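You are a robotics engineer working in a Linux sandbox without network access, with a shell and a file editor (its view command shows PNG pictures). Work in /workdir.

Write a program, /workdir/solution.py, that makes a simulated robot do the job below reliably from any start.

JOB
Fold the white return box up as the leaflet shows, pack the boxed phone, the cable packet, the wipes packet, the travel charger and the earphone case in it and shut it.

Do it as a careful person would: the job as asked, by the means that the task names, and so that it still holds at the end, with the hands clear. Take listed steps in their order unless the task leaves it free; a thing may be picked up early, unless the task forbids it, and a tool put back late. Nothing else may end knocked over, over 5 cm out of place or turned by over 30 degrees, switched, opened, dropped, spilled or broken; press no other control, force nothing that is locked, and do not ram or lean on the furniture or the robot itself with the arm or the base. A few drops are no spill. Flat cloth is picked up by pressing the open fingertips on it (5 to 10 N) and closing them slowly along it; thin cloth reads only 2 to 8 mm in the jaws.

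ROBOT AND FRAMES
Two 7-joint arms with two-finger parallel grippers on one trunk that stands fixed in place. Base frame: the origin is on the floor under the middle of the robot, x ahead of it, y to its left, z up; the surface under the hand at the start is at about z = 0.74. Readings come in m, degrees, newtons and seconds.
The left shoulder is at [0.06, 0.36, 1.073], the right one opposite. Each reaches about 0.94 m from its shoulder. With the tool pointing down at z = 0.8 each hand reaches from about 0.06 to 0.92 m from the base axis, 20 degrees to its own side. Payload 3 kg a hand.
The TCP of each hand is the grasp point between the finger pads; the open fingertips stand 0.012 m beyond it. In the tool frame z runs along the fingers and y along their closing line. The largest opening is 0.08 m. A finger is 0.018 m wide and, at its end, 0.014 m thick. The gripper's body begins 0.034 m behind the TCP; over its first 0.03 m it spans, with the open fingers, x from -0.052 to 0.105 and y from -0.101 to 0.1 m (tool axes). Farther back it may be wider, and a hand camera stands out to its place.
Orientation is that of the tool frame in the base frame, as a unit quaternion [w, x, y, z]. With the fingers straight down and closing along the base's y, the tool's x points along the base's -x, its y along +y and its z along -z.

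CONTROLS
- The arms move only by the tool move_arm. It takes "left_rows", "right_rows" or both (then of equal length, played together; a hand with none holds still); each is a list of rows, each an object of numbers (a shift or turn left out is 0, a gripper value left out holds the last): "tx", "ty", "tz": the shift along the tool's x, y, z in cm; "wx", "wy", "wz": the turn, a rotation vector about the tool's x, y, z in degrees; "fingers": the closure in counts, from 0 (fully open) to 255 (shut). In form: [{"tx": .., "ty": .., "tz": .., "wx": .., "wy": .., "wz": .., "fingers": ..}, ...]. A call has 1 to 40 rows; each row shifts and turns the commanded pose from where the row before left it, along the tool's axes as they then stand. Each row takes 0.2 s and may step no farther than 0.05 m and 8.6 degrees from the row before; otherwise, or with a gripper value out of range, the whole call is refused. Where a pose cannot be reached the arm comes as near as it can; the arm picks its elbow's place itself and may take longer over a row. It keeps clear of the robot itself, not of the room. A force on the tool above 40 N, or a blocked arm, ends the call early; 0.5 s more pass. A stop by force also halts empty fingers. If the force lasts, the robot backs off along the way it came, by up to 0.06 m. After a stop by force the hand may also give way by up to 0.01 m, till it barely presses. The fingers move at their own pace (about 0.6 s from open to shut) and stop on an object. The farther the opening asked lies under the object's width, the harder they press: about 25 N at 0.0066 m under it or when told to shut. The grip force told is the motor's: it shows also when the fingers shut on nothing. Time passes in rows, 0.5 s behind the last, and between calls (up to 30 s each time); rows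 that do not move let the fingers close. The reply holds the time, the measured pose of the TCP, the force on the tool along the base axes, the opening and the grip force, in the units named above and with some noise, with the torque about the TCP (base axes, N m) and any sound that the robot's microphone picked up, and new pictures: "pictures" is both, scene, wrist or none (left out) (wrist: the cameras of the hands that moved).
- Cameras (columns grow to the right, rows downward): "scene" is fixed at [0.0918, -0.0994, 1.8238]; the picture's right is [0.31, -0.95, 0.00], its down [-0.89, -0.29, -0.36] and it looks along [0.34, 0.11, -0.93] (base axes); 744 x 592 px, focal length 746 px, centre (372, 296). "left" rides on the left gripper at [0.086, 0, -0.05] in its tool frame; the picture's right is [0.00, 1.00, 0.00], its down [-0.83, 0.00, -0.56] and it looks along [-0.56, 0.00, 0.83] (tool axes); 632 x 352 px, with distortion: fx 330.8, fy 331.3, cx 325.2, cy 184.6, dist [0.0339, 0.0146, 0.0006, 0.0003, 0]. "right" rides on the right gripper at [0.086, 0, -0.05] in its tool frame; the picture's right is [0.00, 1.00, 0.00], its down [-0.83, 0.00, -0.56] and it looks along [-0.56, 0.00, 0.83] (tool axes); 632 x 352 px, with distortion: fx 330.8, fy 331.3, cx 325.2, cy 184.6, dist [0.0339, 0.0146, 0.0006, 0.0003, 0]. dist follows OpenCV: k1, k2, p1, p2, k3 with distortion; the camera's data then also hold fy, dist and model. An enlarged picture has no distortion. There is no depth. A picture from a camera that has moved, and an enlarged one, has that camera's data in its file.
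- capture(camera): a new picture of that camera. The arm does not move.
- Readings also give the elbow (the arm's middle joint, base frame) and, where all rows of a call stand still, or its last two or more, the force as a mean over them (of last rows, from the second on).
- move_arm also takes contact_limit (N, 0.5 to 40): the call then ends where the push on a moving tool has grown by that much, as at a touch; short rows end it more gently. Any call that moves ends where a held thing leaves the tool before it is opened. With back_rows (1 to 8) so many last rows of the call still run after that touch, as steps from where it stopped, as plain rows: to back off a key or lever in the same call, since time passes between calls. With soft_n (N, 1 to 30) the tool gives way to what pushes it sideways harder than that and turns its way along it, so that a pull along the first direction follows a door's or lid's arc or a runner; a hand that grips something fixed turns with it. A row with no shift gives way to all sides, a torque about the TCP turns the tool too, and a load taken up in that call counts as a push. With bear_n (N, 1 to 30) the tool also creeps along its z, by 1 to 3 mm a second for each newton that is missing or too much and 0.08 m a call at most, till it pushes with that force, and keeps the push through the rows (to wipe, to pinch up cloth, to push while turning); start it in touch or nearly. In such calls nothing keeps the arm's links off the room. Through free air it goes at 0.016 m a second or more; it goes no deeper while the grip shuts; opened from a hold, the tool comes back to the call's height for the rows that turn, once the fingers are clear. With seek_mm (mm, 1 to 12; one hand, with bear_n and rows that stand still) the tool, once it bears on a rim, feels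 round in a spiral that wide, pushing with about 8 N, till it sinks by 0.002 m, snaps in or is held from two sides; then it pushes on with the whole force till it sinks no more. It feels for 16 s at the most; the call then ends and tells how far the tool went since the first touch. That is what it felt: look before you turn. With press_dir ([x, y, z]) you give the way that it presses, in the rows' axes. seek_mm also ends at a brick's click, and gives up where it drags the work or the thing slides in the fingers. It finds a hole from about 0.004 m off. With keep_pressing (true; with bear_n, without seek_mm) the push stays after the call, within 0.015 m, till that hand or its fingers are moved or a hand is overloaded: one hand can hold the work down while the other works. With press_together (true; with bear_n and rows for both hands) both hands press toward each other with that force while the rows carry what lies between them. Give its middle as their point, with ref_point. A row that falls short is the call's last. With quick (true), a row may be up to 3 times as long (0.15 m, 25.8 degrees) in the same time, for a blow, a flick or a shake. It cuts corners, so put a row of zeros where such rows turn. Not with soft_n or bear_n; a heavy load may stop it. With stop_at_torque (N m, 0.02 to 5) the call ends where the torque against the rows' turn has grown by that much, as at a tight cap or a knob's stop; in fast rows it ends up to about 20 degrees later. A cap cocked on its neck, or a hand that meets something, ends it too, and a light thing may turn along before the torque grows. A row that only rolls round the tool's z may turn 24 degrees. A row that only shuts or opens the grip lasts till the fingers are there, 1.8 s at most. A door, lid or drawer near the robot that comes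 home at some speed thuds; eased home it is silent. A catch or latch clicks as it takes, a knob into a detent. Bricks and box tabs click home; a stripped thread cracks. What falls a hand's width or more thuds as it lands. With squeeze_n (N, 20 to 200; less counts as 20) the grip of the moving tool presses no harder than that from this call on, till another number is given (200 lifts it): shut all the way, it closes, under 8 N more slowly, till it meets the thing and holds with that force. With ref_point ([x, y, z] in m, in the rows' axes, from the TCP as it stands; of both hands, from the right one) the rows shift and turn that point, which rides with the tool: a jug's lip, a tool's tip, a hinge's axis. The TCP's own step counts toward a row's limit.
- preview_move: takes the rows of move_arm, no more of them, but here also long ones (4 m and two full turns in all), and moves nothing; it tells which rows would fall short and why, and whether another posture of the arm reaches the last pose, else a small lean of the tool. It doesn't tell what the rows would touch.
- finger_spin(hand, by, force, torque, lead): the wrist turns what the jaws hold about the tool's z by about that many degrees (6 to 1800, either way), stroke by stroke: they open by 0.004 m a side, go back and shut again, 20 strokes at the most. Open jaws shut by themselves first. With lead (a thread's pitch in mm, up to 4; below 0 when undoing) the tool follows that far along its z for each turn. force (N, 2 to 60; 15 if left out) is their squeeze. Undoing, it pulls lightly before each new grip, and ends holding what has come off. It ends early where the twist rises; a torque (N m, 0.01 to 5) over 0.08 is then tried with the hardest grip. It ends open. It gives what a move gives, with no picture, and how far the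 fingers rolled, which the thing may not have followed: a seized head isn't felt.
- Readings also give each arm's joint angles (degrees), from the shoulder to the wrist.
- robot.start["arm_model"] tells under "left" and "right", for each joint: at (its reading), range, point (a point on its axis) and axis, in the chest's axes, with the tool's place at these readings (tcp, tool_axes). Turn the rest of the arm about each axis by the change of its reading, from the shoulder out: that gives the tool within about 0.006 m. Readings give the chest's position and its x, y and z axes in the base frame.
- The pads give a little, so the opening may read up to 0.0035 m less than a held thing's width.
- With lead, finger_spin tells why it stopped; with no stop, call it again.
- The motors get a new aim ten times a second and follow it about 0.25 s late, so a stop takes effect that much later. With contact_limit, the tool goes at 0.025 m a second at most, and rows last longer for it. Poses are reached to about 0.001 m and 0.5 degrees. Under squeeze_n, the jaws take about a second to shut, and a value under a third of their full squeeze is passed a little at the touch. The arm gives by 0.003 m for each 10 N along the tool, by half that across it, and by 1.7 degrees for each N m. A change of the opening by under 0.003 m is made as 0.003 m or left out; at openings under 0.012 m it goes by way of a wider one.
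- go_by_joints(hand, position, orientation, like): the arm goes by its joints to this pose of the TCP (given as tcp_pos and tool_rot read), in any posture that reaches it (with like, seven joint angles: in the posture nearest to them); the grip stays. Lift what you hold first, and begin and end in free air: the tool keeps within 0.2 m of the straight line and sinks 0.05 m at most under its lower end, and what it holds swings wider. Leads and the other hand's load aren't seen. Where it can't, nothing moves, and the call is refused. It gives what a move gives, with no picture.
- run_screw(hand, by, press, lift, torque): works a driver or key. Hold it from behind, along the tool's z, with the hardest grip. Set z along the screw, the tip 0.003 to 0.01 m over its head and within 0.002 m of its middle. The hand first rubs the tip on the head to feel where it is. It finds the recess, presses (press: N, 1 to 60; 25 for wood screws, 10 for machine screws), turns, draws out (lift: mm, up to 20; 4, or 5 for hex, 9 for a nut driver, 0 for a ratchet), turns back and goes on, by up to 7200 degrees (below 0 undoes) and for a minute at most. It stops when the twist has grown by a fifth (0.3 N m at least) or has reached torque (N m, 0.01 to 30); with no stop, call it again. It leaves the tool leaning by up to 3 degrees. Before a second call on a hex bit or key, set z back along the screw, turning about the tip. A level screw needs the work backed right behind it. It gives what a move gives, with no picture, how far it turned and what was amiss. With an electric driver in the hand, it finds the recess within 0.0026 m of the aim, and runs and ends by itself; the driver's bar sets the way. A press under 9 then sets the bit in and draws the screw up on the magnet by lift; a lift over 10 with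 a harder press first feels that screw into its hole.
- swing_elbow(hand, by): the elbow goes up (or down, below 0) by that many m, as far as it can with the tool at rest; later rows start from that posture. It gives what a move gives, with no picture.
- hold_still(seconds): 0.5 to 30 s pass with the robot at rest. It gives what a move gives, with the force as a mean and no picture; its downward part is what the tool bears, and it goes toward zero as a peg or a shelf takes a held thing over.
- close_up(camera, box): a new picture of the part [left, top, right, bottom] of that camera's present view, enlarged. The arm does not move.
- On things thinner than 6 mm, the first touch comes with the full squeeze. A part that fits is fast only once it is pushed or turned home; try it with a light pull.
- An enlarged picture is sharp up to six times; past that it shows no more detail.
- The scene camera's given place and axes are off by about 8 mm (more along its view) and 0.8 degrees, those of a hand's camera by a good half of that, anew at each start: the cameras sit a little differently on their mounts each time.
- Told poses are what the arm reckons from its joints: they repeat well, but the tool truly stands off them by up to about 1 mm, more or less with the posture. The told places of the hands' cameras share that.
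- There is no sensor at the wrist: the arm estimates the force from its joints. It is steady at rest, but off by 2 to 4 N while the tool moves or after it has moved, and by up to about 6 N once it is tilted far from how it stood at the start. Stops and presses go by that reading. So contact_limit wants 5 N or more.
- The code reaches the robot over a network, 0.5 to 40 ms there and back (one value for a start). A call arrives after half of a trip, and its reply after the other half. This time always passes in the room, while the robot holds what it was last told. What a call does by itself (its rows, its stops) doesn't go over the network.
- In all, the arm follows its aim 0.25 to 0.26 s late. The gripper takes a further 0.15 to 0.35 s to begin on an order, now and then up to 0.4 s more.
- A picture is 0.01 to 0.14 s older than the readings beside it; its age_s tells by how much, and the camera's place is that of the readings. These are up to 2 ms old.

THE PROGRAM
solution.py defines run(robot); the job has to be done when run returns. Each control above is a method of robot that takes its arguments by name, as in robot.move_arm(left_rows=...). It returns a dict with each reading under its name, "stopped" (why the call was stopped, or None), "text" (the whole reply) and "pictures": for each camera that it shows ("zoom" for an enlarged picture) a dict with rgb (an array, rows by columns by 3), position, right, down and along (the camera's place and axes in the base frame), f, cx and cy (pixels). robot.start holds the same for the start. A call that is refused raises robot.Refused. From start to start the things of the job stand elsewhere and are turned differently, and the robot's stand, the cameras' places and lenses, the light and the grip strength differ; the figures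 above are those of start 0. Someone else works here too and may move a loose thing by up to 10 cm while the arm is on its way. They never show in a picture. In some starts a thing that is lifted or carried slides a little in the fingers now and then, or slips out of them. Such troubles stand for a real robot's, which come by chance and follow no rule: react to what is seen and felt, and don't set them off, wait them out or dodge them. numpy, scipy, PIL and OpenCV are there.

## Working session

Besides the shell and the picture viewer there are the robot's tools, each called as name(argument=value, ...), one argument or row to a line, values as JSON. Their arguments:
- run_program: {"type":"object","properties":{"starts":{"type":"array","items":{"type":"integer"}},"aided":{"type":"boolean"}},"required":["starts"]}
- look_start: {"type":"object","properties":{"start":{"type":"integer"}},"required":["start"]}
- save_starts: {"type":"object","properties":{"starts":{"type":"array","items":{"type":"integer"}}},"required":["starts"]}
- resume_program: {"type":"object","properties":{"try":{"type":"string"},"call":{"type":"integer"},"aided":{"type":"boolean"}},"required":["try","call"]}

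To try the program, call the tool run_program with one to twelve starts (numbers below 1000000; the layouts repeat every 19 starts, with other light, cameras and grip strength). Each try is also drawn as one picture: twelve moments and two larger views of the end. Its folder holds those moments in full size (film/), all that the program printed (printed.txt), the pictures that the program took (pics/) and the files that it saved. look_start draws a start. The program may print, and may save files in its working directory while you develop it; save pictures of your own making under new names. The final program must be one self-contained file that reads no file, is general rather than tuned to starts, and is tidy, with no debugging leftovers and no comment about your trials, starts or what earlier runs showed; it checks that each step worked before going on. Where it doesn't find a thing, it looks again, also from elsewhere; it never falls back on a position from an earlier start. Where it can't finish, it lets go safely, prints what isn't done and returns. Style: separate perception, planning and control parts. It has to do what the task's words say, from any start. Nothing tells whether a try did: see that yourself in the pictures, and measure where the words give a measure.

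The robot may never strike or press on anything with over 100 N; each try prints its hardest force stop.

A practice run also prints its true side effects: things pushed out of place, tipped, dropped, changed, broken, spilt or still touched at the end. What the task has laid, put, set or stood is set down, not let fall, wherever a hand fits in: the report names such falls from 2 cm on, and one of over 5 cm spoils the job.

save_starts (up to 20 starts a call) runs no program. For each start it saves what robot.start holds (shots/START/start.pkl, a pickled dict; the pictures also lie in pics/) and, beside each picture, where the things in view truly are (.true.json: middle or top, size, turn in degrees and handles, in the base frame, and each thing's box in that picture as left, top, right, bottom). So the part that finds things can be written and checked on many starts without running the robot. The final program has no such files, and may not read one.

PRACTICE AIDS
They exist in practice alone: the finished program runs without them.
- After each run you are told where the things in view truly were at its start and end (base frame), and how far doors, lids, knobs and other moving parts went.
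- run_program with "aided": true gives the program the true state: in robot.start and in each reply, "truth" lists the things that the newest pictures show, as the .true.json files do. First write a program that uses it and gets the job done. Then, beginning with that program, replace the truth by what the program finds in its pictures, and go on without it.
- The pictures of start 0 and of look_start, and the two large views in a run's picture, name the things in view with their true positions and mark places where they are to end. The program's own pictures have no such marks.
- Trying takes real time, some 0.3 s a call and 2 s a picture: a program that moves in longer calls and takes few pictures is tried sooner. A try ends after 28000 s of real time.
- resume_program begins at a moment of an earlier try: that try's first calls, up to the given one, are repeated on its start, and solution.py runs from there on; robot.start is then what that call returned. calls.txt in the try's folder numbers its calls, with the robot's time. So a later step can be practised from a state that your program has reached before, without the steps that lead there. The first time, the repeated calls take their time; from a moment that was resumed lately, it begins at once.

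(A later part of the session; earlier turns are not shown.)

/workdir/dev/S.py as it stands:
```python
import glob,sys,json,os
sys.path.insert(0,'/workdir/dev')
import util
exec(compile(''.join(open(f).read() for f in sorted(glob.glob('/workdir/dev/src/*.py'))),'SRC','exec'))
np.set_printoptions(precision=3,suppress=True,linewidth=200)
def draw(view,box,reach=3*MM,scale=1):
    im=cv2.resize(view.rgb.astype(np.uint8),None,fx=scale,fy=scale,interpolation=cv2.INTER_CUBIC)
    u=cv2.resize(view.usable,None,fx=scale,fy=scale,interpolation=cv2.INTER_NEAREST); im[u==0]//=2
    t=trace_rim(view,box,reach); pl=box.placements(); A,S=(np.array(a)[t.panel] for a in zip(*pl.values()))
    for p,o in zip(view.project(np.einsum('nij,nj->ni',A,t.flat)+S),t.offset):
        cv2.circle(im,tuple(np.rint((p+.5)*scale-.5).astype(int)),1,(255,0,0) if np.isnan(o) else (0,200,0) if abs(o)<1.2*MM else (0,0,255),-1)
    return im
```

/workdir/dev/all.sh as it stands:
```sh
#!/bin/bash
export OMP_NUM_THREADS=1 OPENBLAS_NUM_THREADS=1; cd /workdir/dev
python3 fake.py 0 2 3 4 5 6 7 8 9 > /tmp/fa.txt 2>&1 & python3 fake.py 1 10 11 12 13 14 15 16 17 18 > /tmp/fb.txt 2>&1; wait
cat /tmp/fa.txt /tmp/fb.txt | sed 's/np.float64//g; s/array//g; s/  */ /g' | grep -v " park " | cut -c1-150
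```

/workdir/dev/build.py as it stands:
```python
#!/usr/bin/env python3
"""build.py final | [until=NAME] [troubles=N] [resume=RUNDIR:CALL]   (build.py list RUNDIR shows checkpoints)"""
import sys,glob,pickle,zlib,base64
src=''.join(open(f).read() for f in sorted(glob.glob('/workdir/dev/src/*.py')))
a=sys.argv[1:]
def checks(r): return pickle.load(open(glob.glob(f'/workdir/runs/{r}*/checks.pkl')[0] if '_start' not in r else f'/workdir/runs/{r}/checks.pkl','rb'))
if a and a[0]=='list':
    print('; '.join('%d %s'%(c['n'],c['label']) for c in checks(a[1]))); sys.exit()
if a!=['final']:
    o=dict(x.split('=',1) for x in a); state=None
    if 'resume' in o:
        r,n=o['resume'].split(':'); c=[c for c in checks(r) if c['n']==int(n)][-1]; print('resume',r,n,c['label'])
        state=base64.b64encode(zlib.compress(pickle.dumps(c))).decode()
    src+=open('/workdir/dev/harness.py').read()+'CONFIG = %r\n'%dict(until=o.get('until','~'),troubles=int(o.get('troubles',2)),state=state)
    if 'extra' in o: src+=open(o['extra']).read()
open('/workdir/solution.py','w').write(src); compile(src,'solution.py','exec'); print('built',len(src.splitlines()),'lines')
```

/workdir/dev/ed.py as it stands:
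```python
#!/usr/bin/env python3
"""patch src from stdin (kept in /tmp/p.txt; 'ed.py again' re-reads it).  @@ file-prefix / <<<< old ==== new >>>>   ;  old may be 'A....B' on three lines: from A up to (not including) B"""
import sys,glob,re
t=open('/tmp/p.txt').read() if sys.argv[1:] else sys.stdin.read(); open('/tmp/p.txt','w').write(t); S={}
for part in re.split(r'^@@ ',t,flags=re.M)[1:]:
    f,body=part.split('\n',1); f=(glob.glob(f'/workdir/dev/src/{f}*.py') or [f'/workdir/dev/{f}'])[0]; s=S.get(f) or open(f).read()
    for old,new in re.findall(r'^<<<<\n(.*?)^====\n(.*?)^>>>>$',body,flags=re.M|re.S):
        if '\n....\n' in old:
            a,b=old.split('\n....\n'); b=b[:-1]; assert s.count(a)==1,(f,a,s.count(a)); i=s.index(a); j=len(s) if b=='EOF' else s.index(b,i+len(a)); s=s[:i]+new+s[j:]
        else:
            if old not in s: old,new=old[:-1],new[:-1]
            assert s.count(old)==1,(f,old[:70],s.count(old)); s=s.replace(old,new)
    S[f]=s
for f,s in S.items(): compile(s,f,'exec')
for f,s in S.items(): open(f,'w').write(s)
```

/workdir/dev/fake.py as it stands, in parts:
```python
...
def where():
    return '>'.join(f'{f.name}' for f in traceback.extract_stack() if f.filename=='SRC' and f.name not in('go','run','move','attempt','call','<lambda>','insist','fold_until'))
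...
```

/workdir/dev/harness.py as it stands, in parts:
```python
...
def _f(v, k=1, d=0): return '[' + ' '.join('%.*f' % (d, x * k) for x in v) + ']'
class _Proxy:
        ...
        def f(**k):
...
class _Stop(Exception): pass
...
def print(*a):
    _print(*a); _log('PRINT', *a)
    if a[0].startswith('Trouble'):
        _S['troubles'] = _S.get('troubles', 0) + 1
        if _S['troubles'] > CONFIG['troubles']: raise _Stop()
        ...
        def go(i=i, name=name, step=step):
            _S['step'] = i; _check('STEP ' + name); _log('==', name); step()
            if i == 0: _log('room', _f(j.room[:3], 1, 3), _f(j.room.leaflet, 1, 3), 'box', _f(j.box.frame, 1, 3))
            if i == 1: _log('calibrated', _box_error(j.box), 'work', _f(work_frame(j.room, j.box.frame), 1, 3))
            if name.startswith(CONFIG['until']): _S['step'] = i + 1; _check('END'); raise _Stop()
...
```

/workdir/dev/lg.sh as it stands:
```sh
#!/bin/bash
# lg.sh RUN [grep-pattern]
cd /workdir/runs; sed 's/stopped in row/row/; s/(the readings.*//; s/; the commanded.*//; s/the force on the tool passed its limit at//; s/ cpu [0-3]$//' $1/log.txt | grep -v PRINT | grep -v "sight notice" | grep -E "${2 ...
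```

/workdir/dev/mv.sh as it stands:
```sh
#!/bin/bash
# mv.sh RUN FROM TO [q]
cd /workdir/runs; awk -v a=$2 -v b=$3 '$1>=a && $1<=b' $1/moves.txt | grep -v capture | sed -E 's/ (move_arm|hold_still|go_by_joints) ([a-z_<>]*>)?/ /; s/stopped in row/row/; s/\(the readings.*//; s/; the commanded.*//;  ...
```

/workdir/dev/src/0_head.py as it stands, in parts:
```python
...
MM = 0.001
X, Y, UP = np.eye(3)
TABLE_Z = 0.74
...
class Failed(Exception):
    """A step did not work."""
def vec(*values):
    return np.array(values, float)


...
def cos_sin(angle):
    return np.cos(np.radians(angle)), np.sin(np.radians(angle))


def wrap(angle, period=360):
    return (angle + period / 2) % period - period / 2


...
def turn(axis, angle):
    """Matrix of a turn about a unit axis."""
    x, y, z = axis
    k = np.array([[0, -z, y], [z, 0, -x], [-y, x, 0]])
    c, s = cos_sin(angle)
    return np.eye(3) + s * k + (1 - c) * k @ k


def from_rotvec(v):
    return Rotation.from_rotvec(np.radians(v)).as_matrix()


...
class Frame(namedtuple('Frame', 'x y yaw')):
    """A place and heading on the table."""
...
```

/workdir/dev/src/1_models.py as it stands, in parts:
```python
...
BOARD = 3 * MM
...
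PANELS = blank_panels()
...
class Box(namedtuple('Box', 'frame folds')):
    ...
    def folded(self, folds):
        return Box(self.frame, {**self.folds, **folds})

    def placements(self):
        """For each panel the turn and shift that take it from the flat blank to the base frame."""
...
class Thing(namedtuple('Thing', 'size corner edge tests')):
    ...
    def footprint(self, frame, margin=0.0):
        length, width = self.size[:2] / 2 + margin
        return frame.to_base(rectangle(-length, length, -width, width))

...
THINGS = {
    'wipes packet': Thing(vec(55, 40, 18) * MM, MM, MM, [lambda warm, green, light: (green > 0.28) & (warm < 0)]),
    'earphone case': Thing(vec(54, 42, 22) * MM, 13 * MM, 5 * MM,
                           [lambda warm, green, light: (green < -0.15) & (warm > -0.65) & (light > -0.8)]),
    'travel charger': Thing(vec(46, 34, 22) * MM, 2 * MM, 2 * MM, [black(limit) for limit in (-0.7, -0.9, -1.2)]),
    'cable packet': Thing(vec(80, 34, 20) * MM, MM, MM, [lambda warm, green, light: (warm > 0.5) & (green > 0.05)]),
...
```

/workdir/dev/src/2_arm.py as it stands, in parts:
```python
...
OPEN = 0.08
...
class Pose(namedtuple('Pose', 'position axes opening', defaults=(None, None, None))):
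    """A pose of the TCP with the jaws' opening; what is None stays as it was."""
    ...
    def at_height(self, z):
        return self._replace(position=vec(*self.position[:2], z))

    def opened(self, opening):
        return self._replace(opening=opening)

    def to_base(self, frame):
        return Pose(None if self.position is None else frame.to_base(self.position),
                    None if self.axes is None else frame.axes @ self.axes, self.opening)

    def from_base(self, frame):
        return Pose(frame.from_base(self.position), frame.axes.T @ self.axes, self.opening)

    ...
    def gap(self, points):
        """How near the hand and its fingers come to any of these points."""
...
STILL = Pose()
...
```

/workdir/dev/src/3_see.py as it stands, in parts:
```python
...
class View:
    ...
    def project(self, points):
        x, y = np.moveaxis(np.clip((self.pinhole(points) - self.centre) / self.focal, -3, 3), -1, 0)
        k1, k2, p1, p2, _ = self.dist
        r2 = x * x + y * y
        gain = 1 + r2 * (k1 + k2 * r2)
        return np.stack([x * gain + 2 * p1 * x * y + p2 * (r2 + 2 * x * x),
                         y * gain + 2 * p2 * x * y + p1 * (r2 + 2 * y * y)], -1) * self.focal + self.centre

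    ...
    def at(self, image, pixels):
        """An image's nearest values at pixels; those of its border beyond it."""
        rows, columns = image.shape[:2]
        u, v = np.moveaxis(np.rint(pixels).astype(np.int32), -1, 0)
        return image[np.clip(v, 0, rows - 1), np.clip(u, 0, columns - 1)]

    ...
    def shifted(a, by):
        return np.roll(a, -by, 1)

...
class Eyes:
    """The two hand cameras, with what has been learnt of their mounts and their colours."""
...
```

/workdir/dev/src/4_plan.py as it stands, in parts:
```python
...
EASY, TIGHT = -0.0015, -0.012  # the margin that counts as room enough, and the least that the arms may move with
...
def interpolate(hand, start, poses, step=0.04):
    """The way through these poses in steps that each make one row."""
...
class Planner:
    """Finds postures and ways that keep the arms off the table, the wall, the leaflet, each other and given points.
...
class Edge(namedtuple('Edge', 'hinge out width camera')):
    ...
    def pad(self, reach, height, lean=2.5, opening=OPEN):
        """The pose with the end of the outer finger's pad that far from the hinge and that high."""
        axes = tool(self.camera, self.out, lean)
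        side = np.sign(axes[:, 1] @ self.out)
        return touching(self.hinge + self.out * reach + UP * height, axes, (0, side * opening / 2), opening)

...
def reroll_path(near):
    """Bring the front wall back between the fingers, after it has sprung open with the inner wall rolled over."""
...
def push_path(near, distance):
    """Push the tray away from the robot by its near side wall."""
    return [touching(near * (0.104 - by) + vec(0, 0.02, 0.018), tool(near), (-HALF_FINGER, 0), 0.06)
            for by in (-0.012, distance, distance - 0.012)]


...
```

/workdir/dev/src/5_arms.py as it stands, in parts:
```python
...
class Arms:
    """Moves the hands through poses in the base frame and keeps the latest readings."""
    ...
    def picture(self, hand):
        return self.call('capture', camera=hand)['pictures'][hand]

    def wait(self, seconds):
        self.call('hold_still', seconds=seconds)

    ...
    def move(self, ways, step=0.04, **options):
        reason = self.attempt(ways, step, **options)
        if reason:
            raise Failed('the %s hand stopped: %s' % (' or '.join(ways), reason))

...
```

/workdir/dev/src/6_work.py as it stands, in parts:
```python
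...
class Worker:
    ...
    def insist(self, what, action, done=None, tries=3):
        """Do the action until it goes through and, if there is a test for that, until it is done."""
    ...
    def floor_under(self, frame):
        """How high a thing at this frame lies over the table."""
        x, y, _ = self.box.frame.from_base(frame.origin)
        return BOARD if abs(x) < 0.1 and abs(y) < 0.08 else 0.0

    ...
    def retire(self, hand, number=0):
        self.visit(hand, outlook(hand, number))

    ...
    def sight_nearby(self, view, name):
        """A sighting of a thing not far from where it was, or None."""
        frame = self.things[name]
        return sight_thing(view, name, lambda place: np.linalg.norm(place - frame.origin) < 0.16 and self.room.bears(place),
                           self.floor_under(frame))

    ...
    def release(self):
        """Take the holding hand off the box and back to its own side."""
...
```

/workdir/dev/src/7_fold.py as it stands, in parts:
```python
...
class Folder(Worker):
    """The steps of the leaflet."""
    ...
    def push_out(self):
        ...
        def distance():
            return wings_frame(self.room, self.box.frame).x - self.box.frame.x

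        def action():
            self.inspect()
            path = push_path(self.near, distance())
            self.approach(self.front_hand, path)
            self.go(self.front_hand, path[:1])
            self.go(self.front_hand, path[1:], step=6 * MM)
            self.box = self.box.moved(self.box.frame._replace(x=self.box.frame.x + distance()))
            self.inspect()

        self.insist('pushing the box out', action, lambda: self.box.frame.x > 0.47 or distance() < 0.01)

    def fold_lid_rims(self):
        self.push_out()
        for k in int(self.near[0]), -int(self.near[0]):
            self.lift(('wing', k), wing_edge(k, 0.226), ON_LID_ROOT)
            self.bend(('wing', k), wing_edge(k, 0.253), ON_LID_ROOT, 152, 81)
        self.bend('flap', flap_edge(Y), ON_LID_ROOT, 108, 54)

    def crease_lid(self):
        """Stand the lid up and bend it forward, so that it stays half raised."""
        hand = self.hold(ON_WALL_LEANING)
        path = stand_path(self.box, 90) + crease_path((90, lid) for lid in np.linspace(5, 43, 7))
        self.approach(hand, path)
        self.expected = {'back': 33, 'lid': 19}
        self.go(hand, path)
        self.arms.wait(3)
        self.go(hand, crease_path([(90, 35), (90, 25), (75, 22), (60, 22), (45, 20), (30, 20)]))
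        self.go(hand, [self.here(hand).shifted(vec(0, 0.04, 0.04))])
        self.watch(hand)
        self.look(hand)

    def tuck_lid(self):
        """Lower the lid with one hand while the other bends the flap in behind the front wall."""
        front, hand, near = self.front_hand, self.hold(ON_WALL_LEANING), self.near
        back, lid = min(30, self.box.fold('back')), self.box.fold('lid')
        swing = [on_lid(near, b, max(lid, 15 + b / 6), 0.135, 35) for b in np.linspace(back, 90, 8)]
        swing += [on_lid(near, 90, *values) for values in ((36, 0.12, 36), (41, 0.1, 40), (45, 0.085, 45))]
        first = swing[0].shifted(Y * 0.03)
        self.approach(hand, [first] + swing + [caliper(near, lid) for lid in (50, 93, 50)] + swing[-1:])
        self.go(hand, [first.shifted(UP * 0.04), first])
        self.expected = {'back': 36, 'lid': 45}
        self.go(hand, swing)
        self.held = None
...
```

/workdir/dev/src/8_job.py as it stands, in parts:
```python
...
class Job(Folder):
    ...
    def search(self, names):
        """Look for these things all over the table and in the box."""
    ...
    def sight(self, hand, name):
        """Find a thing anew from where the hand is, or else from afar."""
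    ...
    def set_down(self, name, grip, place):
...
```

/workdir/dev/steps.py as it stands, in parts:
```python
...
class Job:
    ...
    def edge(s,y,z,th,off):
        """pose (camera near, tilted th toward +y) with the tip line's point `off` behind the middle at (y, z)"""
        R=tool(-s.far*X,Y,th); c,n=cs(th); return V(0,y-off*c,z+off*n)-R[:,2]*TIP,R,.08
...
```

```bash
cd /workdir/dev; python3 ed.py <<'END'
@@ 3
<<<<
    def hide(self, pixels):
====
    def hide_box(self, box, point):
        """Mark the pixels of the panels that stand between the camera and a point."""
        for name, (axes, shift) in box.placements().items():
            if ((self.position - shift) @ axes[:, 2]) * ((point - shift) @ axes[:, 2]) < 0:
                corners = np.array([(*corner, z) for corner in PANELS[name].outline for z in (0, BOARD)])
                self.hide(self.project(corners @ axes.T + shift))

    def hide(self, pixels):
>>>>
<<<<
Sighting = namedtuple('Sighting', 'frame misfit whole')
....
    thing = THINGS[name]
    contours, sightings = [], []
====
Sighting = namedtuple('Sighting', 'frame level misfit whole')
WAYS = np.column_stack(cos_sin(np.arange(0, 360, 10)))


def fit_thing(view, thing, outline, level, fallen):
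    """Fit the thing to how far a blob's outline reaches in each direction.

    It lies flat at this level over the table, unless it has `fallen`: then it may lie higher, and tilted.
    """
    tips = outline[(outline @ WAYS.T).argmax(0)]
    reach = (tips * WAYS).sum(1) + 0.5
    cut = view.at(cv2.erode(view.usable, np.ones((7, 7), np.uint8)), tips) == 0
    core, middle = thing.core(), UP * (level + thing.size[2] / 2)

    def errors(values):
        x, y, yaw, blur, *perch = values
        points = core @ from_rotvec([*perch[1:], 0]).T + UP * perch[0] * MM if perch else core
        points = Frame(x, y, yaw).to_base(points + middle)
        scale = view.focal[0] / np.maximum((points - view.position) @ view.axes[:, 2], 0.01)
        error = (view.project(points) @ WAYS.T + thing.edge * scale[:, None]).max(0) - blur - reach
        return np.append(np.where(cut, np.minimum(error, 0), error) / scale.mean() / MM, [2 * blur, *np.divide(perch, 12)])

    def fit(starts):
        return min((least_squares(errors, start, x_scale=[MM, MM, 2, 1, 2, 4, 4][:len(start)], loss='soft_l1', max_nfev=25)
                    for start in starts), key=lambda fit: fit.cost)

    x, y, _ = view.ground(outline, middle[2]).mean(0)
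    best = fit([x, y, yaw, 0] for yaw in (0, 45, 90, 135))
    if fallen:
        perched = fit([*best.x[:3], 0, 10, a, b] for a in (-15, 15) for b in (-15, 15))
        if perched.cost < best.cost / 2 and perched.x[4] > 3:
            best, level = perched, level + perched.x[4] * MM
    return Sighting(Frame(*best.x[:3]), level, np.abs(best.fun).sum() / max(1, (~cut).sum()) * MM, 1 - cut.mean())


def sight_thing(view, name, allowed, level=0.0, fallen=False):
    """The best sighting of the thing at a place that is `allowed`, or None."""
>>>>
<<<<
        ground = view.ground(hull, height + thing.size[2])
====
        ground = view.ground(hull, level + thing.size[2])
>>>>
<<<<
hull[:, 0].astype(float), height))
====
hull[:, 0].astype(float), level, fallen))
>>>>
<<<<
def lies_at(view, name, frame, height):
....
    pixels = pixels[view.at(
====
def lies_at(view, name, frame, level):
    """Whether the thing's colour shows all over where its top should be."""
    thing = THINGS[name]
    top = frame.origin + UP * (level + thing.size[2])
    pixels = view.project(np.linspace(top, thing.points(frame) + UP * level, 8)[2:-1].reshape(-1, 3))
>>>>
@@ 1
<<<<
        """Points whose hull, grown by the edge radius, is its shape."""
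====
        """Points round its middle whose hull, grown by the edge radius, is its shape."""
>>>>
<<<<
repeat=3)]) + UP * self.size[2] / 2
====
repeat=3)])
>>>>
@@ 4
<<<<
def grips(name, frame, hand, spans, offset=0.0, attitudes=((0, 0),)):
    """Grips on a thing that lies at `frame`, for pairs of a lean and a skew.
====
def grips(name, frame, hand, spans, offset=0.0, attitudes=((0, 0),), spare=0.024):
    """Grips on a thing that lies at `frame`, for pairs of a lean and a skew, with the jaws open by `spare` more than it.
>>>>
<<<<
min(OPEN, widest + 0.024))
====
min(OPEN, widest + spare))
>>>>
@@ 6
<<<<
        self.things, self.packed = {}, []
====
        self.things, self.packed = {}, []
        self.fallen = {}  # the things that have left the fingers unasked, with the levels at which they lie
>>>>
<<<<
    def obstacles(self, apart=None):
....
        folding = [
====
    def level(self, name):
        return self.fallen.get(name, self.floor_under(self.things[name]))

    def obstacles(self, apart=None):
        """Points on the box and on the things, but for one."""
        things = [THINGS[name].points(frame) + UP * self.level(name) for name, frame in self.things.items() if name != apart]
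>>>>
<<<<
                           self.floor_under(frame))

====
                           self.floor_under(frame), name in self.fallen)

    def note(self, name, seen):
        before = self.things.get(name, seen.frame)
        self.things[name] = seen.frame._replace(yaw=before.yaw + wrap(seen.frame.yaw - before.yaw, 180))
        if name in self.fallen:
            self.fallen[name] = seen.level

>>>>
<<<<
                    self.things[name] = seen.frame
====
                    self.note(name, seen)
>>>>
@@ 8
<<<<
                    found[name] += [s for s in [sight_thing(view, name, self.room.bears)] if s and s.whole > 0.55]
====
                    seen = sight_thing(view, name, self.room.bears, fallen=name in self.fallen)
                    found[name] += [seen] if seen and seen.whole > 0.55 else []
>>>>
<<<<
            self.things[name] = min(sightings, key=lambda s: s.misfit + 0.01 * (1 - s.whole)).frame
====
            self.note(name, min(sightings, key=lambda s: s.misfit + 0.01 * (1 - s.whole)))
>>>>
<<<<
grip.at(source, self.floor_under(source)), grip.at(transfer.target
====
grip.at(source, self.level(name)), grip.at(transfer.target
>>>>
<<<<
            for grip in grips(name, frame, hand, spans, offset, attitudes):
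                if min(grip.at(frame, self.floor_under(frame) + z).gap(obstacles) for z in (0, 0.03, 0.06)) > MM:
                    yield grip
====
            for spare in (0.024, 0.014, 0.007)[:3 if name in self.fallen else 1]:
                for grip in grips(name, frame, hand, spans, offset, attitudes, spare):
                    if min(grip.at(frame, self.level(name) + z).gap(obstacles) for z in (0, 0.03, 0.06)) > 0.5 * MM:
                        yield grip
>>>>
<<<<
[grip.at(frame, self.floor_under(frame))], TIGHT / 2)]
====
[grip.at(frame, self.level(name))], TIGHT / 2)]
>>>>
<<<<
        start = grip.at(source, self.floor_under(source))
====
        start = grip.at(source, self.level(name))
>>>>
<<<<
        frame, view = self.things[name], self.eyes.view(hand)
....
        self.arms.move({hand: [pose.shifted(UP * 0.045)
====
        frame, level, view = self.things[name], self.level(name), self.eyes.view(hand)
        view.hide_box(self.box, frame.origin + UP * (level + THINGS[name].size[2]))
        seen, there = self.sight_nearby(view, name), lies_at(view, name, frame, level)
        if seen and not (there and (seen.misfit > 1.3 * MM or np.linalg.norm(seen.frame.origin - frame.origin) > 0.02)):
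            self.note(name, seen)
        elif not there:
            self.search([name])

    def take(self, name, grip):
        hand, pose = grip.hand, grip.at(self.things[name], self.level(name))
>>>>
<<<<
                self.set_down(name, grip, self.things[name])
            raise
====
                self.set_down(name, grip, self.things[name])
            else:
                self.find_fallen(hand, name)
            raise
>>>>
<<<<
        self.things[name] = place

====
        self.things[name] = place
        self.fallen.pop(name, None)

    def find_fallen(self, hand, name):
        """Look from above for a thing that has just slipped from the hand."""
        pose = self.arms.pose(hand)
        self.things[name] = Frame(*pose.position[:2], self.things[name].yaw)
        self.fallen[name] = self.floor_under(self.things[name])
        self.arms.move({hand: [pose.at_height(max(pose.position[2], TABLE_Z + 0.14)).opened(OPEN), STILL, STILL]})
        self.sight(hand, name)

>>>>
<<<<
        def done():
            x, y, _ = self.box.frame.from_base(THINGS[name].footprint(self.things[name])).T
....
        self.packed.append(name)
====
        def inside():
            x, y, _ = self.box.frame.from_base(THINGS[name].footprint(self.things[name])).T
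            return np.abs(x).max() < 0.0935 and y.min() > -0.0685 and y.max() < 0.078 and self.level(name) < 0.028

        self.release()
        try:
            self.insist('packing the %s' % name, action, lambda: inside() and name not in self.fallen, 8)
        except Failed:
            if not inside():
                raise
            print('The %s stays where it has fallen, in the box.' % name)
>>>>
<<<<
    def fold_lid_rims_placeholder
====
    def fold_lid_rims_placeholder
>>>>
END
python3 - <<'END'
t=open('/tmp/p.txt').read()
i=t.index('<<<<\n    def fold_lid_rims_placeholder'); t=t[:i]
t+='''@@ 7
<<<<
            path = push_path(self.near, distance())
====
            self.retire(self.lid_hand)
            path = push_path(self.near, distance())
>>>>
@@ fake.py
<<<<
            if s.pts is not None: note
====
            if s.pts is not None and 'tuck' not in s.w: note
>>>>
<<<<
lambda v,n,a,h=0:Sighting(f.job.things.get(n) or Frame(*T[n]['centre'][:2],T[n]['yaw']),0,1)
====
lambda v,n,a,h=0,fallen=0:Sighting(f.job.things.get(n) or Frame(*T[n]['centre'][:2],T[n]['yaw']),h,0,1)
>>>>
<<<<
G.lies_at=lambda *a:True
====
G.lies_at=lambda *a:True
    class NoView:
        def hide_box(s,*a): pass
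    Eyes.view=lambda s,h:(s.arms.picture(h),NoView())[1]
>>>>
@@ harness.py
<<<<
def _(real, view, name, allowed, height=0.0):
    s = real(view, name, allowed, height);
====
def _(real, view, name, allowed, height=0.0, fallen=False):
    s = real(view, name, allowed, height, fallen);
>>>>
<<<<
%.1f whole %.2f' % (_f(e[0], 1000, 1), e[1], s.whole)
====
%.1f whole %.2f lv %.0f mf %.1f' % (_f(e[0], 1000, 1), e[1], s.whole, s.level * 1000, s.misfit * 1000)
>>>>
<<<<
packed=list(j.packed), 
====
packed=list(j.packed), fallen=dict(j.fallen), 
>>>>
<<<<
j.packed = s['packed']
====
j.packed = s['packed']; j.fallen = s.get('fallen', {})
>>>>
'''
open('/tmp/p.txt','w').write(t)
END
python3 ed.py again && ./all.sh
```

```text
START 0 [ 0.286 -0.586 0.522] [0.66 0.05 0. ] box [0.46 0.03] 163.0 work [ 0.42 0.035 180. ]
 52 place_blank>shift_blank>make_room>park><genexpr>>move_thing>put {'right leaflet': -0.001}
 tight -9 left place_blank>shift_blank>travel ('q4', 15, 17, -10)
 95 place_blank>shift_blank>slide {'left play': 2.584}
 96 place_blank>shift_blank>inspect>watch>visit>travel>swing {'left play': 2.584}
 97 place_blank>shift_blank>inspect>watch>visit>travel>swing {'left play': 2.584}
 slow lay the flat box between the hands 45
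 tight -5 left fold_ears>action>approach>travel ('q4', 4, 23, -65)
 slow pack the earphone case 67
 end t=831 calls=587 pics=106 cpu=123
START 2 [ 0.382 -0.582 0.526] [0.84 0.03 7. ] box [ 0.57 -0.01] 4.0 work [ 0.568 -0.035 0. ]
 end t=756 calls=529 pics=98 cpu=13
START 3 [ 0.386 -0.582 0.53 ] [0.86 0.01 2. ] box [0.66 0.03] -175.0 work [ 0.572 0.035 -180. ]
 422 pack>action>move_thing>travel>swing {'right play': 2.878}
 423 pack>action>move_thing>travel>swing {'right play': 2.878}
 end t=773 calls=552 pics=102 cpu=21
START 4 [ 0.322 -0.66 0.448] [ 0.72 0.08 -6. ] box [ 0.53 -0.01] -171.0 work [ 0.456 0.035 -180. ]
 end t=819 calls=580 pics=106 cpu=20
START 5 [ 0.434 -0.582 0.526] [ 0.92 -0.06 1. ] box [ 0.61 -0.05] 20.0 work [ 0.608 -0.035 0. ]
 end t=731 calls=515 pics=98 cpu=14
START 6 [ 0.382 -0.582 0.526] [ 0.82 -0.05 -8. ] box [ 0.57 -0.01] -168.0 work [ 0.568 0.035 -180. ]
 391 pack>action>move_thing>travel>swing {'right play': 2.892}
 392 pack>action>move_thing>travel>swing {'right play': 2.892}
 end t=740 calls=520 pics=98 cpu=16
START 7 [ 0.39 -0.682 0.426] [ 0.84 -0.01 -5. ] box [ 0.62 -0.1 ] 163.0 work [ 0.576 0.035 180. ]
 end t=775 calls=542 pics=100 cpu=15
START 8 [ 0.29 -0.582 0.526] [ 0.77 -0.08 0. ] box [ 0.5 -0.01] 177.0 work [ 0.53 0.035 180. ]
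 slow lay the flat box between the hands 19
 399 pack>action>park><genexpr>>move_thing>travel>swing {'right play': 3.458}
 400 pack>action>park><genexpr>>move_thing>travel>swing {'right play': 3.458}
 slow pack the earphone case 87
 end t=762 calls=537 pics=100 cpu=121
START 9 [ 0.282 -0.678 0.43 ] [ 0.76 -0.15 3. ] box [ 0.5 -0.01] -157.0 work [ 0.51 0.035 -180. ]
 slow pack the travel charger 45
 end t=763 calls=537 pics=100 cpu=57
START 1 [ 0.374 -0.682 0.434] [ 0.79 -0.11 -10. ] box [ 0.53 -0.16] -173.0 work [ 0.548 0.035 -180. ]
 end t=803 calls=571 pics=104 cpu=21
START 10 [ 0.386 -0.582 0.526] [0.85 0.01 0. ] box [0.55 0. ] 167.0 work [ 0.572 0.035 180. ]
 end t=756 calls=525 pics=98 cpu=15
START 11 [ 0.438 -0.686 0.422] [ 0.88 -0.18 -3. ] box [ 0.62 -0.08] -176.0 work [ 0.609 0.035 -180. ]
 end t=753 calls=532 pics=100 cpu=14
START 12 [ 0.282 -0.734 0.374] [ 0.74 -0.15 -8. ] box [ 0.52 -0.16] 159.0 work [ 0.51 0.035 180. ]
 end t=789 calls=553 pics=101 cpu=17
START 13 [ 0.334 -0.682 0.426] [ 0.76 -0.03 -7. ] box [ 0.56 -0.04] 166.0 work [ 0.514 0.035 180. ]
 end t=743 calls=521 pics=98 cpu=14
START 14 [ 0.298 -0.614 0.494] [ 0.75 -0.04 -4. ] box [ 0.55 -0.05] 170.0 work [ 0.502 0.035 180. ]
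 end t=747 calls=525 pics=98 cpu=21
START 15 [ 0.334 -0.63 0.478] [ 0.74 0.04 -11. ] box [ 0.5 -0.05] 148.0 work [ 0.468 0.035 180. ]
 end t=790 calls=550 pics=102 cpu=14
START 16 [ 0.386 -0.634 0.474] [ 0.84 -0.03 -8. ] box [ 0.66 -0.03] 167.0 work [ 0.572 0.035 180. ]
 end t=771 calls=549 pics=102 cpu=16
START 17 [ 0.386 -0.634 0.478] [ 0.77 -0.15 -5. ] box [0.54 0. ] -176.0 work [ 0.52 0.035 -180. ]
 end t=772 calls=542 pics=100 cpu=16
START 18 [ 0.43 -0.634 0.474] [ 0.89 -0.13 0. ] box [ 0.61 -0.04] 168.0 work [ 0.607 0.035 180. ]
 end t=755 calls=539 pics=102 cpu=18Traceback (most recent call last):
  File "/workdir/dev/ed.py", line 12, in <module>
    assert s.count(old)==1,(f,old[:70],s.count(old)); s=s.replace(old,new)
           ^^^^^^^^^^^^^^^
AssertionError: ('/workdir/dev/src/8_job.py', '    def fold_lid_rims_placeholder', 0)
```

```bash
cd /workdir/dev
python3 build.py list 054_start13 | tr ';' '\n' | tail -6 | tr '\n' ';'; python3 build.py list 054_start1 | tr ';' '\n' | grep -m1 "the back$"; python3 build.py resume=054_start17:361 until="raise the back"
```

```text
 199 STEP roll the front wall over and lock it; 199 folding the front; 227 folding the front; 250 folding the front; 274 folding the front; 298 folding the front; 329 folding the back
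resume 054_start17 361 folding the back
built 2365 lines
```

resume_program(
  try="054_start17",
  call=361,
  aided=true,
)

```text
start 17: the program ran to its end; ended at 534 s after 26 calls; force stops 0; side effects: rb box roll is still touched; picture: runs/057_start17/film.png
truly, at the start (base frame, m): white return box middle [0.542, 0.0, 0.741], turned -176.0 degrees; boxed phone middle [0.682, 0.251, 0.748], turned 8.0 degrees; white return box inside top [0.542, -0.002, 0.743], turned -176.0 degrees; cable packet middle [0.617, 0.43, 0.75], turned 65.0 degrees; wipes packet middle [0.829, -0.428, 0.749], turned 16.0 degrees; travel charger middle [0.55, -0.402, 0.751], turned 107.0 degrees; earphone case middle [0.468, -0.418, 0.751], turned -103.0 degrees; white return box left front ear middle [0.662, 0.116, 0.741], turned to -0.0 degrees (shut 90.0, open 0.0); white return box lid flap middle [0.562, -0.309, 0.741], turned to 0.0 degrees (shut 90.0, open 0.0); white return box lid middle [0.556, -0.211, 0.741], turned to 0.0 degrees (shut 90.0, open 0.0); white return box right lid wing middle [0.439, -0.222, 0.741], turned to 0.0 degrees (shut 90.0, open 0.0); white return box wall top middle [0.532, 0.138, 0.741], turned to -0.0 degrees (shut 90.0, open 0.0); white return box left side middle [0.669, 0.009, 0.741], turned to 0.0 degrees (shut 90.0, open 0.0); white return box inner wall middle [0.53, 0.167, 0.741], turned to -0.0 degrees (shut 90.0, open 0.0); white return box front wall middle [0.534, 0.108, 0.741], turned to -0.0 degrees (shut 90.0, open 0.0); white return box left lid wing middle [0.673, -0.206, 0.741], turned to 0.0 degrees (shut 90.0, open 0.0)
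truly, at the end (base frame, m): white return box middle [0.52, 0.034, 0.741], turned 180.0 degrees; boxed phone middle [0.654, 0.306, 0.748], turned 0.0 degrees; white return box inside top [0.52, 0.032, 0.743], turned 180.0 degrees; cable packet middle [0.617, 0.43, 0.75], turned 65.0 degrees; wipes packet middle [0.829, -0.428, 0.749], turned 16.0 degrees; travel charger middle [0.55, -0.402, 0.751], turned 107.0 degrees; earphone case middle [0.468, -0.418, 0.751], turned -103.0 degrees; white return box wall top middle [0.52, 0.113, 0.795], turned to 86.7 degrees (shut 90.0, open 0.0); white return box inner wall middle [0.52, 0.109, 0.769], turned to 92.5 degrees (shut 90.0, open 0.0); white return box front wall middle [0.52, 0.116, 0.768], turned to 89.5 degrees (shut 90.0, open 0.0); white return box lid flap middle [0.519, -0.234, 0.868], turned to 22.3 degrees (shut 90.0, open 0.0); white return box lid middle [0.519, -0.159, 0.806], turned to 10.6 degrees (shut 90.0, open 0.0); white return box right side middle [0.418, 0.034, 0.768], turned to 89.1 degrees (shut 90.0, open 0.0); white return box left side middle [0.621, 0.034, 0.768], turned to 90.4 degrees (shut 90.0, open 0.0); white return box right lid wing middle [0.402, -0.162, 0.808], turned to 0.3 degrees (shut 90.0, open 0.0); white return box right back ear middle [0.447, -0.044, 0.768], turned to 91.0 degrees (shut 90.0, open 0.0)
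truly, parts that move: white return box left front ear turns from 90 (shut) to 0 (open) degrees: -0 at the start, -0 to 90 on the way, 89.6 at the end; white return box lid flap turns from 90 (shut) to 0 (open) degrees: 0 at the start, 0 to 24.9 on the way, 22.3 at the end; white return box lid turns from 90 (shut) to 0 (open) degrees: 0 at the start, 0 to 29.6 on the way, 10.6 at the end; white return box right lid wing turns from 90 (shut) to 0 (open) degrees: 0 at the start, 0 to 0.3 on the way, 0.3 at the end; white return box wall top turns from 90 (shut) to 0 (open) degrees: -0 at the start, -0 to 86.8 on the way, 86.7 at the end; white return box left side turns from 90 (shut) to 0 (open) degrees: 0 at the start, 0 to 90.4 on the way, 90.4 at the end; white return box inner wall turns from 90 (shut) to 0 (open) degrees: -0 at the start, -0 to 92.5 on the way, 92.5 at the end; white return box front wall turns from 90 (shut) to 0 (open) degrees: -0 at the start, -0 to 89.5 on the way, 89.5 at the end
```

```bash
cd /workdir/dev; cat > x_re.py <<'END'
_lock = Folder.lock_front_wall
def _l(self):
    self.box = self.box.folded({'top': 42}); self.expected = {'front': 50, 'inner': 85}; _lock(self)
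Folder.lock_front_wall = _l
END
python3 build.py resume=054_start13:227 until="roll the front" extra=x_re.py troubles=0
```

```text
resume 054_start13 227 folding the front
built 2369 lines
```

resume_program(
  try="054_start13",
  call=227,
  aided=true,
)

```text
start 13: the program ran to its end; ended at 353 s after 18 calls; force stops 1, the hardest at 48 N; side effects: rb box front is still touched; rb box roll is still touched; rb box inner is still touched; rb box lid is still touched; picture: runs/058_start13/film.png
truly, at the start (base frame, m): white return box middle [0.556, -0.044, 0.741], turned 166.0 degrees; boxed phone middle [0.477, 0.338, 0.748], turned -108.0 degrees; white return box inside top [0.555, -0.046, 0.743], turned 166.0 degrees; cable packet middle [0.643, 0.203, 0.75], turned -168.0 degrees; wipes packet middle [0.748, -0.413, 0.749], turned -164.0 degrees; travel charger middle [0.643, -0.407, 0.751], turned 39.0 degrees; earphone case middle [0.49, -0.513, 0.751], turned -164.0 degrees; white return box lid middle [0.504, -0.249, 0.741], turned to 0.0 degrees (shut 90.0, open 0.0); white return box right lid wing middle [0.389, -0.223, 0.741], turned to 0.0 degrees (shut 90.0, open 0.0); white return box lid flap middle [0.479, -0.344, 0.741], turned to 0.0 degrees (shut 90.0, open 0.0); white return box back wall middle [0.529, -0.149, 0.741], turned to -0.0 degrees (shut 90.0, open 0.0); white return box right front ear middle [0.458, 0.092, 0.741], turned to -0.0 degrees (shut 90.0, open 0.0); white return box right back ear middle [0.405, -0.117, 0.741], turned to 0.0 degrees (shut 90.0, open 0.0); white return box left lid wing middle [0.617, -0.281, 0.741], turned to 0.0 degrees (shut 90.0, open 0.0); white return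 box right side middle [0.431, -0.013, 0.741], turned to 0.0 degrees (shut 90.0, open 0.0); white return box front wall middle [0.582, 0.061, 0.741], turned to -0.0 degrees (shut 90.0, open 0.0)
truly, at the end (base frame, m): white return box middle [0.51, 0.046, 0.742], turned 179.0 degrees; boxed phone middle [0.477, 0.338, 0.748], turned -108.0 degrees; white return box inside top [0.51, 0.044, 0.743], turned 179.0 degrees; cable packet middle [0.637, 0.303, 0.75], turned -167.0 degrees; wipes packet middle [0.748, -0.413, 0.749], turned -164.0 degrees; travel charger middle [0.643, -0.407, 0.751], turned 39.0 degrees; white return box inner wall middle [0.511, 0.114, 0.793], turned to 104.7 degrees (shut 90.0, open 0.0); white return box wall top middle [0.511, 0.14, 0.797], turned to 14.7 degrees (shut 90.0, open 0.0); white return box front wall middle [0.511, 0.134, 0.767], turned to 77.1 degrees (shut 90.0, open 0.0); white return box lid middle [0.508, -0.165, 0.741], turned to 0.5 degrees (shut 90.0, open 0.0); white return box back wall middle [0.509, -0.062, 0.742], turned to -0.7 degrees (shut 90.0, open 0.0); white return box left back ear middle [0.617, -0.062, 0.768], turned to -10.9 degrees (shut 90.0, open 0.0); white return box right back ear middle [0.398, -0.059, 0.768], turned to -16.7 degrees (shut 90.0, open 0.0); white return box right side middle [0.408, 0.047, 0.768], turned to 88.3 degrees (shut 90.0, open 0.0); white return box left side middle [0.612, 0.045, 0.768], turned to 87.9 degrees (shut 90.0, open 0.0); white return box left lid wing middle [0.625, -0.17, 0.742], turned to 0.2 degrees (shut 90.0, open 0.0)
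truly, parts that move: white return box lid turns from 90 (shut) to 0 (open) degrees: 0 at the start, -0.1 to 1 on the way, 0.5 at the end; white return box right lid wing turns from 90 (shut) to 0 (open) degrees: 0 at the start, 0 to 0.3 on the way, 0.3 at the end; white return box lid flap turns from 90 (shut) to 0 (open) degrees: 0 at the start, 0 to 0.3 on the way, 0.3 at the end; white return box back wall turns from 90 (shut) to 0 (open) degrees: -0 at the start, -0.8 to 0.1 on the way, -0.7 at the end; white return box right front ear turns from 90 (shut) to 0 (open) degrees: -0 at the start, -16.7 to 153.8 on the way, 89.6 at the end; white return box right back ear turns from 90 (shut) to 0 (open) degrees: 0 at the start, -42 to 0 on the way, -16.7 at the end; white return box left lid wing turns from 90 (shut) to 0 (open) degrees: 0 at the start, 0 to 0.2 on the way, 0.2 at the end; white return box right side turns from 90 (shut) to 0 (open) degrees: 0 at the start, 0 to 152 on the way, 88.3 at the end
Trouble folding the front: the left hand stopped: stopped in row 21 (left hand): the force on the tool passed its limit at 48 N (the readings are from after the stop); the commanded pose is now the measured one.
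```

```bash
cd /workdir/dev; ./lg.sh 058_start13; ./mv.sh 058_start13 240 250 | cut -c1-140; ./mv.sh 054_start13 222 228 | cut -c1-140;  python3 - <<'END'
from S import *
p=reroll_path(X)
rows=interpolate('left',p[1],p[2:])
for i,r in enumerate(rows): print(i+1,(r.position*1000).round(1),r.opening and round(r.opening*1000),end=' | ')
END
```

```text
227 t328 == roll the front wall over and lock it
233 t334 look hold moved 12 err[-0.1 -0.2] 0.5 *inner 85/69 top 42/32 *front 52/52
235 t337 look hold moved 0 err[-0.2 -0.6] 0.4 inner 85/69 top 42/32
241 t343 look hold moved 1 err[-0.3 -1.1] 0.4 inner 85/69 top 42/32
245 t353 ! lock_front_wall row 21 (left hand):  48 N 
245 t353 end cpu 3 side+ 88 side- 88 front 77 top 15 inner 105 back -1 lid 0 flap 0 wing+ 0 wing- 0 ear++ -17 ear+- 90 ear-+ -11 ear-- 88
240 t342.6 press r [-0.5 160.0 16.8] F[2 0 25] w80.0
242 t344.8 swing l [-0.3 -104.9 150.8] F[0 1 0] w80.0 | H[2 1 25] T[0.3 -0.2 -0.0]
243 t346.6 swing l [-0.5 -93.5 141.9] F[1 -1 1] w80.0 | H[3 0 26] T[0.3 -0.3 -0.1]
244 t348.0 lock_front_wall l [-0.3 -94.2 33.0] F[-0 -1 2] w80.0 | H[3 1 26] T[0.3 -0.2 -0.1]
245 t352.6 lock_front_wall l [-0.9 -68.5 54.2] F[1 0 4] w49.9 | H[0 0 4] T[0.1 -0.0 -0.1] row 21 (left hand):  48 N
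222 t321.5 lock_front_wall l [-0.1 -77.3 28.0] F[-0 3 -1] w15.8
223 t323.3 lock_front_wall l [0.2 -78.3 25.3] F[0 -0 -1] w8.7 row 5 (left hand): the held thing left the tool
224 t324.2 let_go l [-1.1 -77.5 25.7] F[0 0 2] w20.8
225 t325.8 rise l [-1.4 -77.0 151.2] F[-0 -1 -1] w20.7
226 t326.5 let_go r [-0.2 160.1 17.2] F[-2 1 2] w80.0
227 t327.8 rise r [-0.6 160.4 108.4] F[1 1 -2] w80.0
228 t329.2 swing l [-1.9 -77.3 151.6] F[0 1 1] w80.0
1 [  0.  -86.4  33.3] 80 | 2 [  0.  -82.   38.8] 80 | 3 [  0.  -77.   43.6] 80 | 4 [  0.  -71.3  47.7] 80 | 5 [  0.  -65.2  51. ] 80 | 6 [  0.  -58.6  53.5] 80 | 7 [  0.  -51.8  55.2] 80 | 8 [  0.  -44.8  55.9] 80 | 9 [  0.  -50.   56.4] 70 | 10 [  0.  -55.   57.4] 60 | 11 [  0.  -60.   58.4] 50 | 12 [  0.  -63.   59.4] 44 | 13 [  0.  -70.   55.7] 44 | 14 [  0.  -70.   55.7] None | 15 [  0.  -70.   55.7] None | 16 [  0.  -68.7  48.3] 40 | 17 [  0.  -68.   40.8] 34 | 18 [  0.  -68.   40.8] None | 19 [  0.  -68.   40.8] None | 20 [  0.  -70.   35.6] 28 | 21 [  0.  -74.3  30. ] 20 | 22 [  0.  -74.3  30. ] None | 23 [  0.  -74.3  30. ] None | 24 [  0.  -78.3  28.4] 0 | 
```

```bash
cd /workdir/dev; python3 ed.py <<'END'
@@ 4
<<<<
    close = [edge.pad(3.5 * MM, z * MM, 0, opening * MM)
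....


def push_path(
====
    reach_over = [edge.pad(3.5 * MM, z * MM, lean, opening * MM) for z, lean, opening in (
        (44, 16, 80), (45, 24, 68), (45, 24, 56), (45, 24, 46), (45, 24, 44), (45, 24, 44), (42, 12, 44), (40, 0, 42))]
    return [first.at_height(0.142), first] + push + reach_over + path[-8:]
>>>>
END
sed -n '/^def reroll_path/,/^def push_path/p' src/4_plan.py; python3 build.py resume=054_start13:227 until="roll the front" extra=x_re.py troubles=0
```

```text
def reroll_path(near):
    """Bring the front wall back between the fingers, after it has sprung open with the inner wall rolled over."""
    edge, path = Edge(vec(0, -0.0815, 0), -Y, WALL, near), roll_path(near)
    first = edge.bend(35).shifted(-Y * 8 * MM)
    push = [edge.bend(angle) for angle in np.linspace(35, 88, 8)]
    reach_over = [edge.pad(3.5 * MM, z * MM, lean, opening * MM) for z, lean, opening in (
        (44, 16, 80), (45, 24, 68), (45, 24, 56), (45, 24, 46), (45, 24, 44), (45, 24, 44), (42, 12, 44), (40, 0, 42))]
    return [first.at_height(0.142), first] + push + reach_over + path[-8:]


def push_path(near, distance):
resume 054_start13 227 folding the front
built 2370 lines
```

resume_program(
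  try="054_start13",
  call=227,
  aided=true,
)

```text
start 13: the program ran to its end; ended at 382 s after 36 calls; force stops 0; side effects: rb box lid is still touched; picture: runs/059_start13/film.png
truly, at the start (base frame, m): white return box middle [0.556, -0.044, 0.741], turned 166.0 degrees; boxed phone middle [0.477, 0.338, 0.748], turned -108.0 degrees; white return box inside top [0.555, -0.046, 0.743], turned 166.0 degrees; cable packet middle [0.643, 0.203, 0.75], turned -168.0 degrees; wipes packet middle [0.748, -0.413, 0.749], turned -164.0 degrees; travel charger middle [0.643, -0.407, 0.751], turned 39.0 degrees; earphone case middle [0.49, -0.513, 0.751], turned -164.0 degrees; white return box lid middle [0.504, -0.249, 0.741], turned to 0.0 degrees (shut 90.0, open 0.0); white return box right lid wing middle [0.389, -0.223, 0.741], turned to 0.0 degrees (shut 90.0, open 0.0); white return box lid flap middle [0.479, -0.344, 0.741], turned to 0.0 degrees (shut 90.0, open 0.0); white return box back wall middle [0.529, -0.149, 0.741], turned to -0.0 degrees (shut 90.0, open 0.0); white return box right front ear middle [0.458, 0.092, 0.741], turned to -0.0 degrees (shut 90.0, open 0.0); white return box right back ear middle [0.405, -0.117, 0.741], turned to 0.0 degrees (shut 90.0, open 0.0); white return box left lid wing middle [0.617, -0.281, 0.741], turned to 0.0 degrees (shut 90.0, open 0.0); white return box right side middle [0.431, -0.013, 0.741], turned to 0.0 degrees (shut 90.0, open 0.0); white return box front wall middle [0.582, 0.061, 0.741], turned to -0.0 degrees (shut 90.0, open 0.0)
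truly, at the end (base frame, m): white return box middle [0.51, 0.047, 0.742], turned 179.0 degrees; white return box inside top [0.51, 0.045, 0.743], turned 179.0 degrees; wipes packet middle [0.748, -0.413, 0.749], turned -164.0 degrees; travel charger middle [0.643, -0.407, 0.751], turned 39.0 degrees; white return box back wall middle [0.509, -0.062, 0.742], turned to -0.6 degrees (shut 90.0, open 0.0); white return box lid middle [0.507, -0.165, 0.741], turned to 0.5 degrees (shut 90.0, open 0.0); white return box wall top middle [0.511, 0.125, 0.795], turned to 79.6 degrees (shut 90.0, open 0.0); white return box left back ear middle [0.616, -0.062, 0.768], turned to -10.9 degrees (shut 90.0, open 0.0); white return box right back ear middle [0.398, -0.058, 0.768], turned to -16.7 degrees (shut 90.0, open 0.0); white return box left lid wing middle [0.625, -0.169, 0.742], turned to 0.2 degrees (shut 90.0, open 0.0); white return box right lid wing middle [0.39, -0.167, 0.742], turned to 0.3 degrees (shut 90.0, open 0.0); white return box front wall middle [0.511, 0.128, 0.768], turned to 89.6 degrees (shut 90.0, open 0.0); white return box inner wall middle [0.511, 0.121, 0.77], turned to 99.5 degrees (shut 90.0, open 0.0); white return box lid flap middle [0.506, -0.263, 0.742], turned to 0.3 degrees (shut 90.0, open 0.0); white return box left side middle [0.612, 0.045, 0.768], turned to 88.7 degrees (shut 90.0, open 0.0); white return box right side middle [0.408, 0.048, 0.768], turned to 88.7 degrees (shut 90.0, open 0.0)
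truly, parts that move: white return box lid turns from 90 (shut) to 0 (open) degrees: 0 at the start, 0 to 1.5 on the way, 0.5 at the end; white return box right lid wing turns from 90 (shut) to 0 (open) degrees: 0 at the start, 0 to 0.3 on the way, 0.3 at the end; white return box lid flap turns from 90 (shut) to 0 (open) degrees: 0 at the start, 0 to 0.3 on the way, 0.3 at the end; white return box back wall turns from 90 (shut) to 0 (open) degrees: -0 at the start, -1.9 to -0 on the way, -0.6 at the end; white return box right front ear turns from 90 (shut) to 0 (open) degrees: -0 at the start, -0 to 90 on the way, 89.6 at the end; white return box right back ear turns from 90 (shut) to 0 (open) degrees: 0 at the start, -16.7 to 0 on the way, -16.7 at the end; white return box left lid wing turns from 90 (shut) to 0 (open) degrees: 0 at the start, 0 to 0.2 on the way, 0.2 at the end; white return box right side turns from 90 (shut) to 0 (open) degrees: 0 at the start, 0 to 88.7 on the way, 88.7 at the end
```

```bash
cd /workdir/dev; python3 ed.py <<'END'
@@ 7
<<<<
            self.go(hand, path[2:], squeeze_n=35)
            self.arms.wait(3)
            self.box = self.box.folded({'top': 42})
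====
            self.go(hand, path[2:-13], squeeze_n=35)
            self.box = self.box.folded({'top': 35})
            self.go(hand, path[-13:])
            self.arms.wait(3)
>>>>
<<<<
{'front': 50, 'inner': 85})
====
{'front': 50, 'inner': 75})
>>>>
END
cat > x_drop.py <<'END'
_DROPS = DROPS
_move = Arms.move
def move(self, ways, *a, **k):
    import sys
    f = sys._getframe(1)
    if f.f_code.co_name == 'put' and f.f_locals['transfer'].floor and f.f_locals['name'] in _DROPS:
        j, (hand, poses) = _S['job'], list(ways.items())[0]
        x, y, yaw = _DROPS.pop(f.f_locals['name']); at = j.box.frame.to_base(vec(x, y, 0) * MM)
        _move(self, ways); last = poses[-1]
        _move(self, {hand: [Pose(vec(*at[:2], last.position[2]), turn(UP, yaw) @ last.axes)]})
        _move(self, {hand: [STILL.opened(self.pose(hand).opening + 0.006), STILL]})
        self.move({hand: [STILL.opened(0.001)]}) if 0 else None
        self.readings[hand + '_gripper_width'] = 0.001
        raise Failed('dropped on purpose')
    return _move(self, ways, *a, **k)
Arms.move = move
END
python3 build.py list 054_start3 | tr ';' '\n' | grep "STEP pack"
(echo "DROPS = {'wipes packet': (0, 10, 20), 'earphone case': (-45, -30, 0), 'travel charger': (98, 20, 0), 'cable packet': (20, 125, 10), 'boxed phone': (-10, 10, 15)}"; cat x_drop.py) > /tmp/x.py; N=$(python3 build.py list 054_start3 | tr ';' '\n' | grep "STEP pack the wipes" | awk '{print $1}'); python3 build.py resume=054_start3:$N until="pack the boxed" extra=/tmp/x.py troubles=20
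```

```text
 452 STEP pack the wipes packet
 491 STEP pack the earphone case
 509 STEP pack the travel charger
 528 STEP pack the cable packet
 548 STEP pack the boxed phone
resume 054_start3 452 STEP pack the wipes packet
built 2384 lines
```

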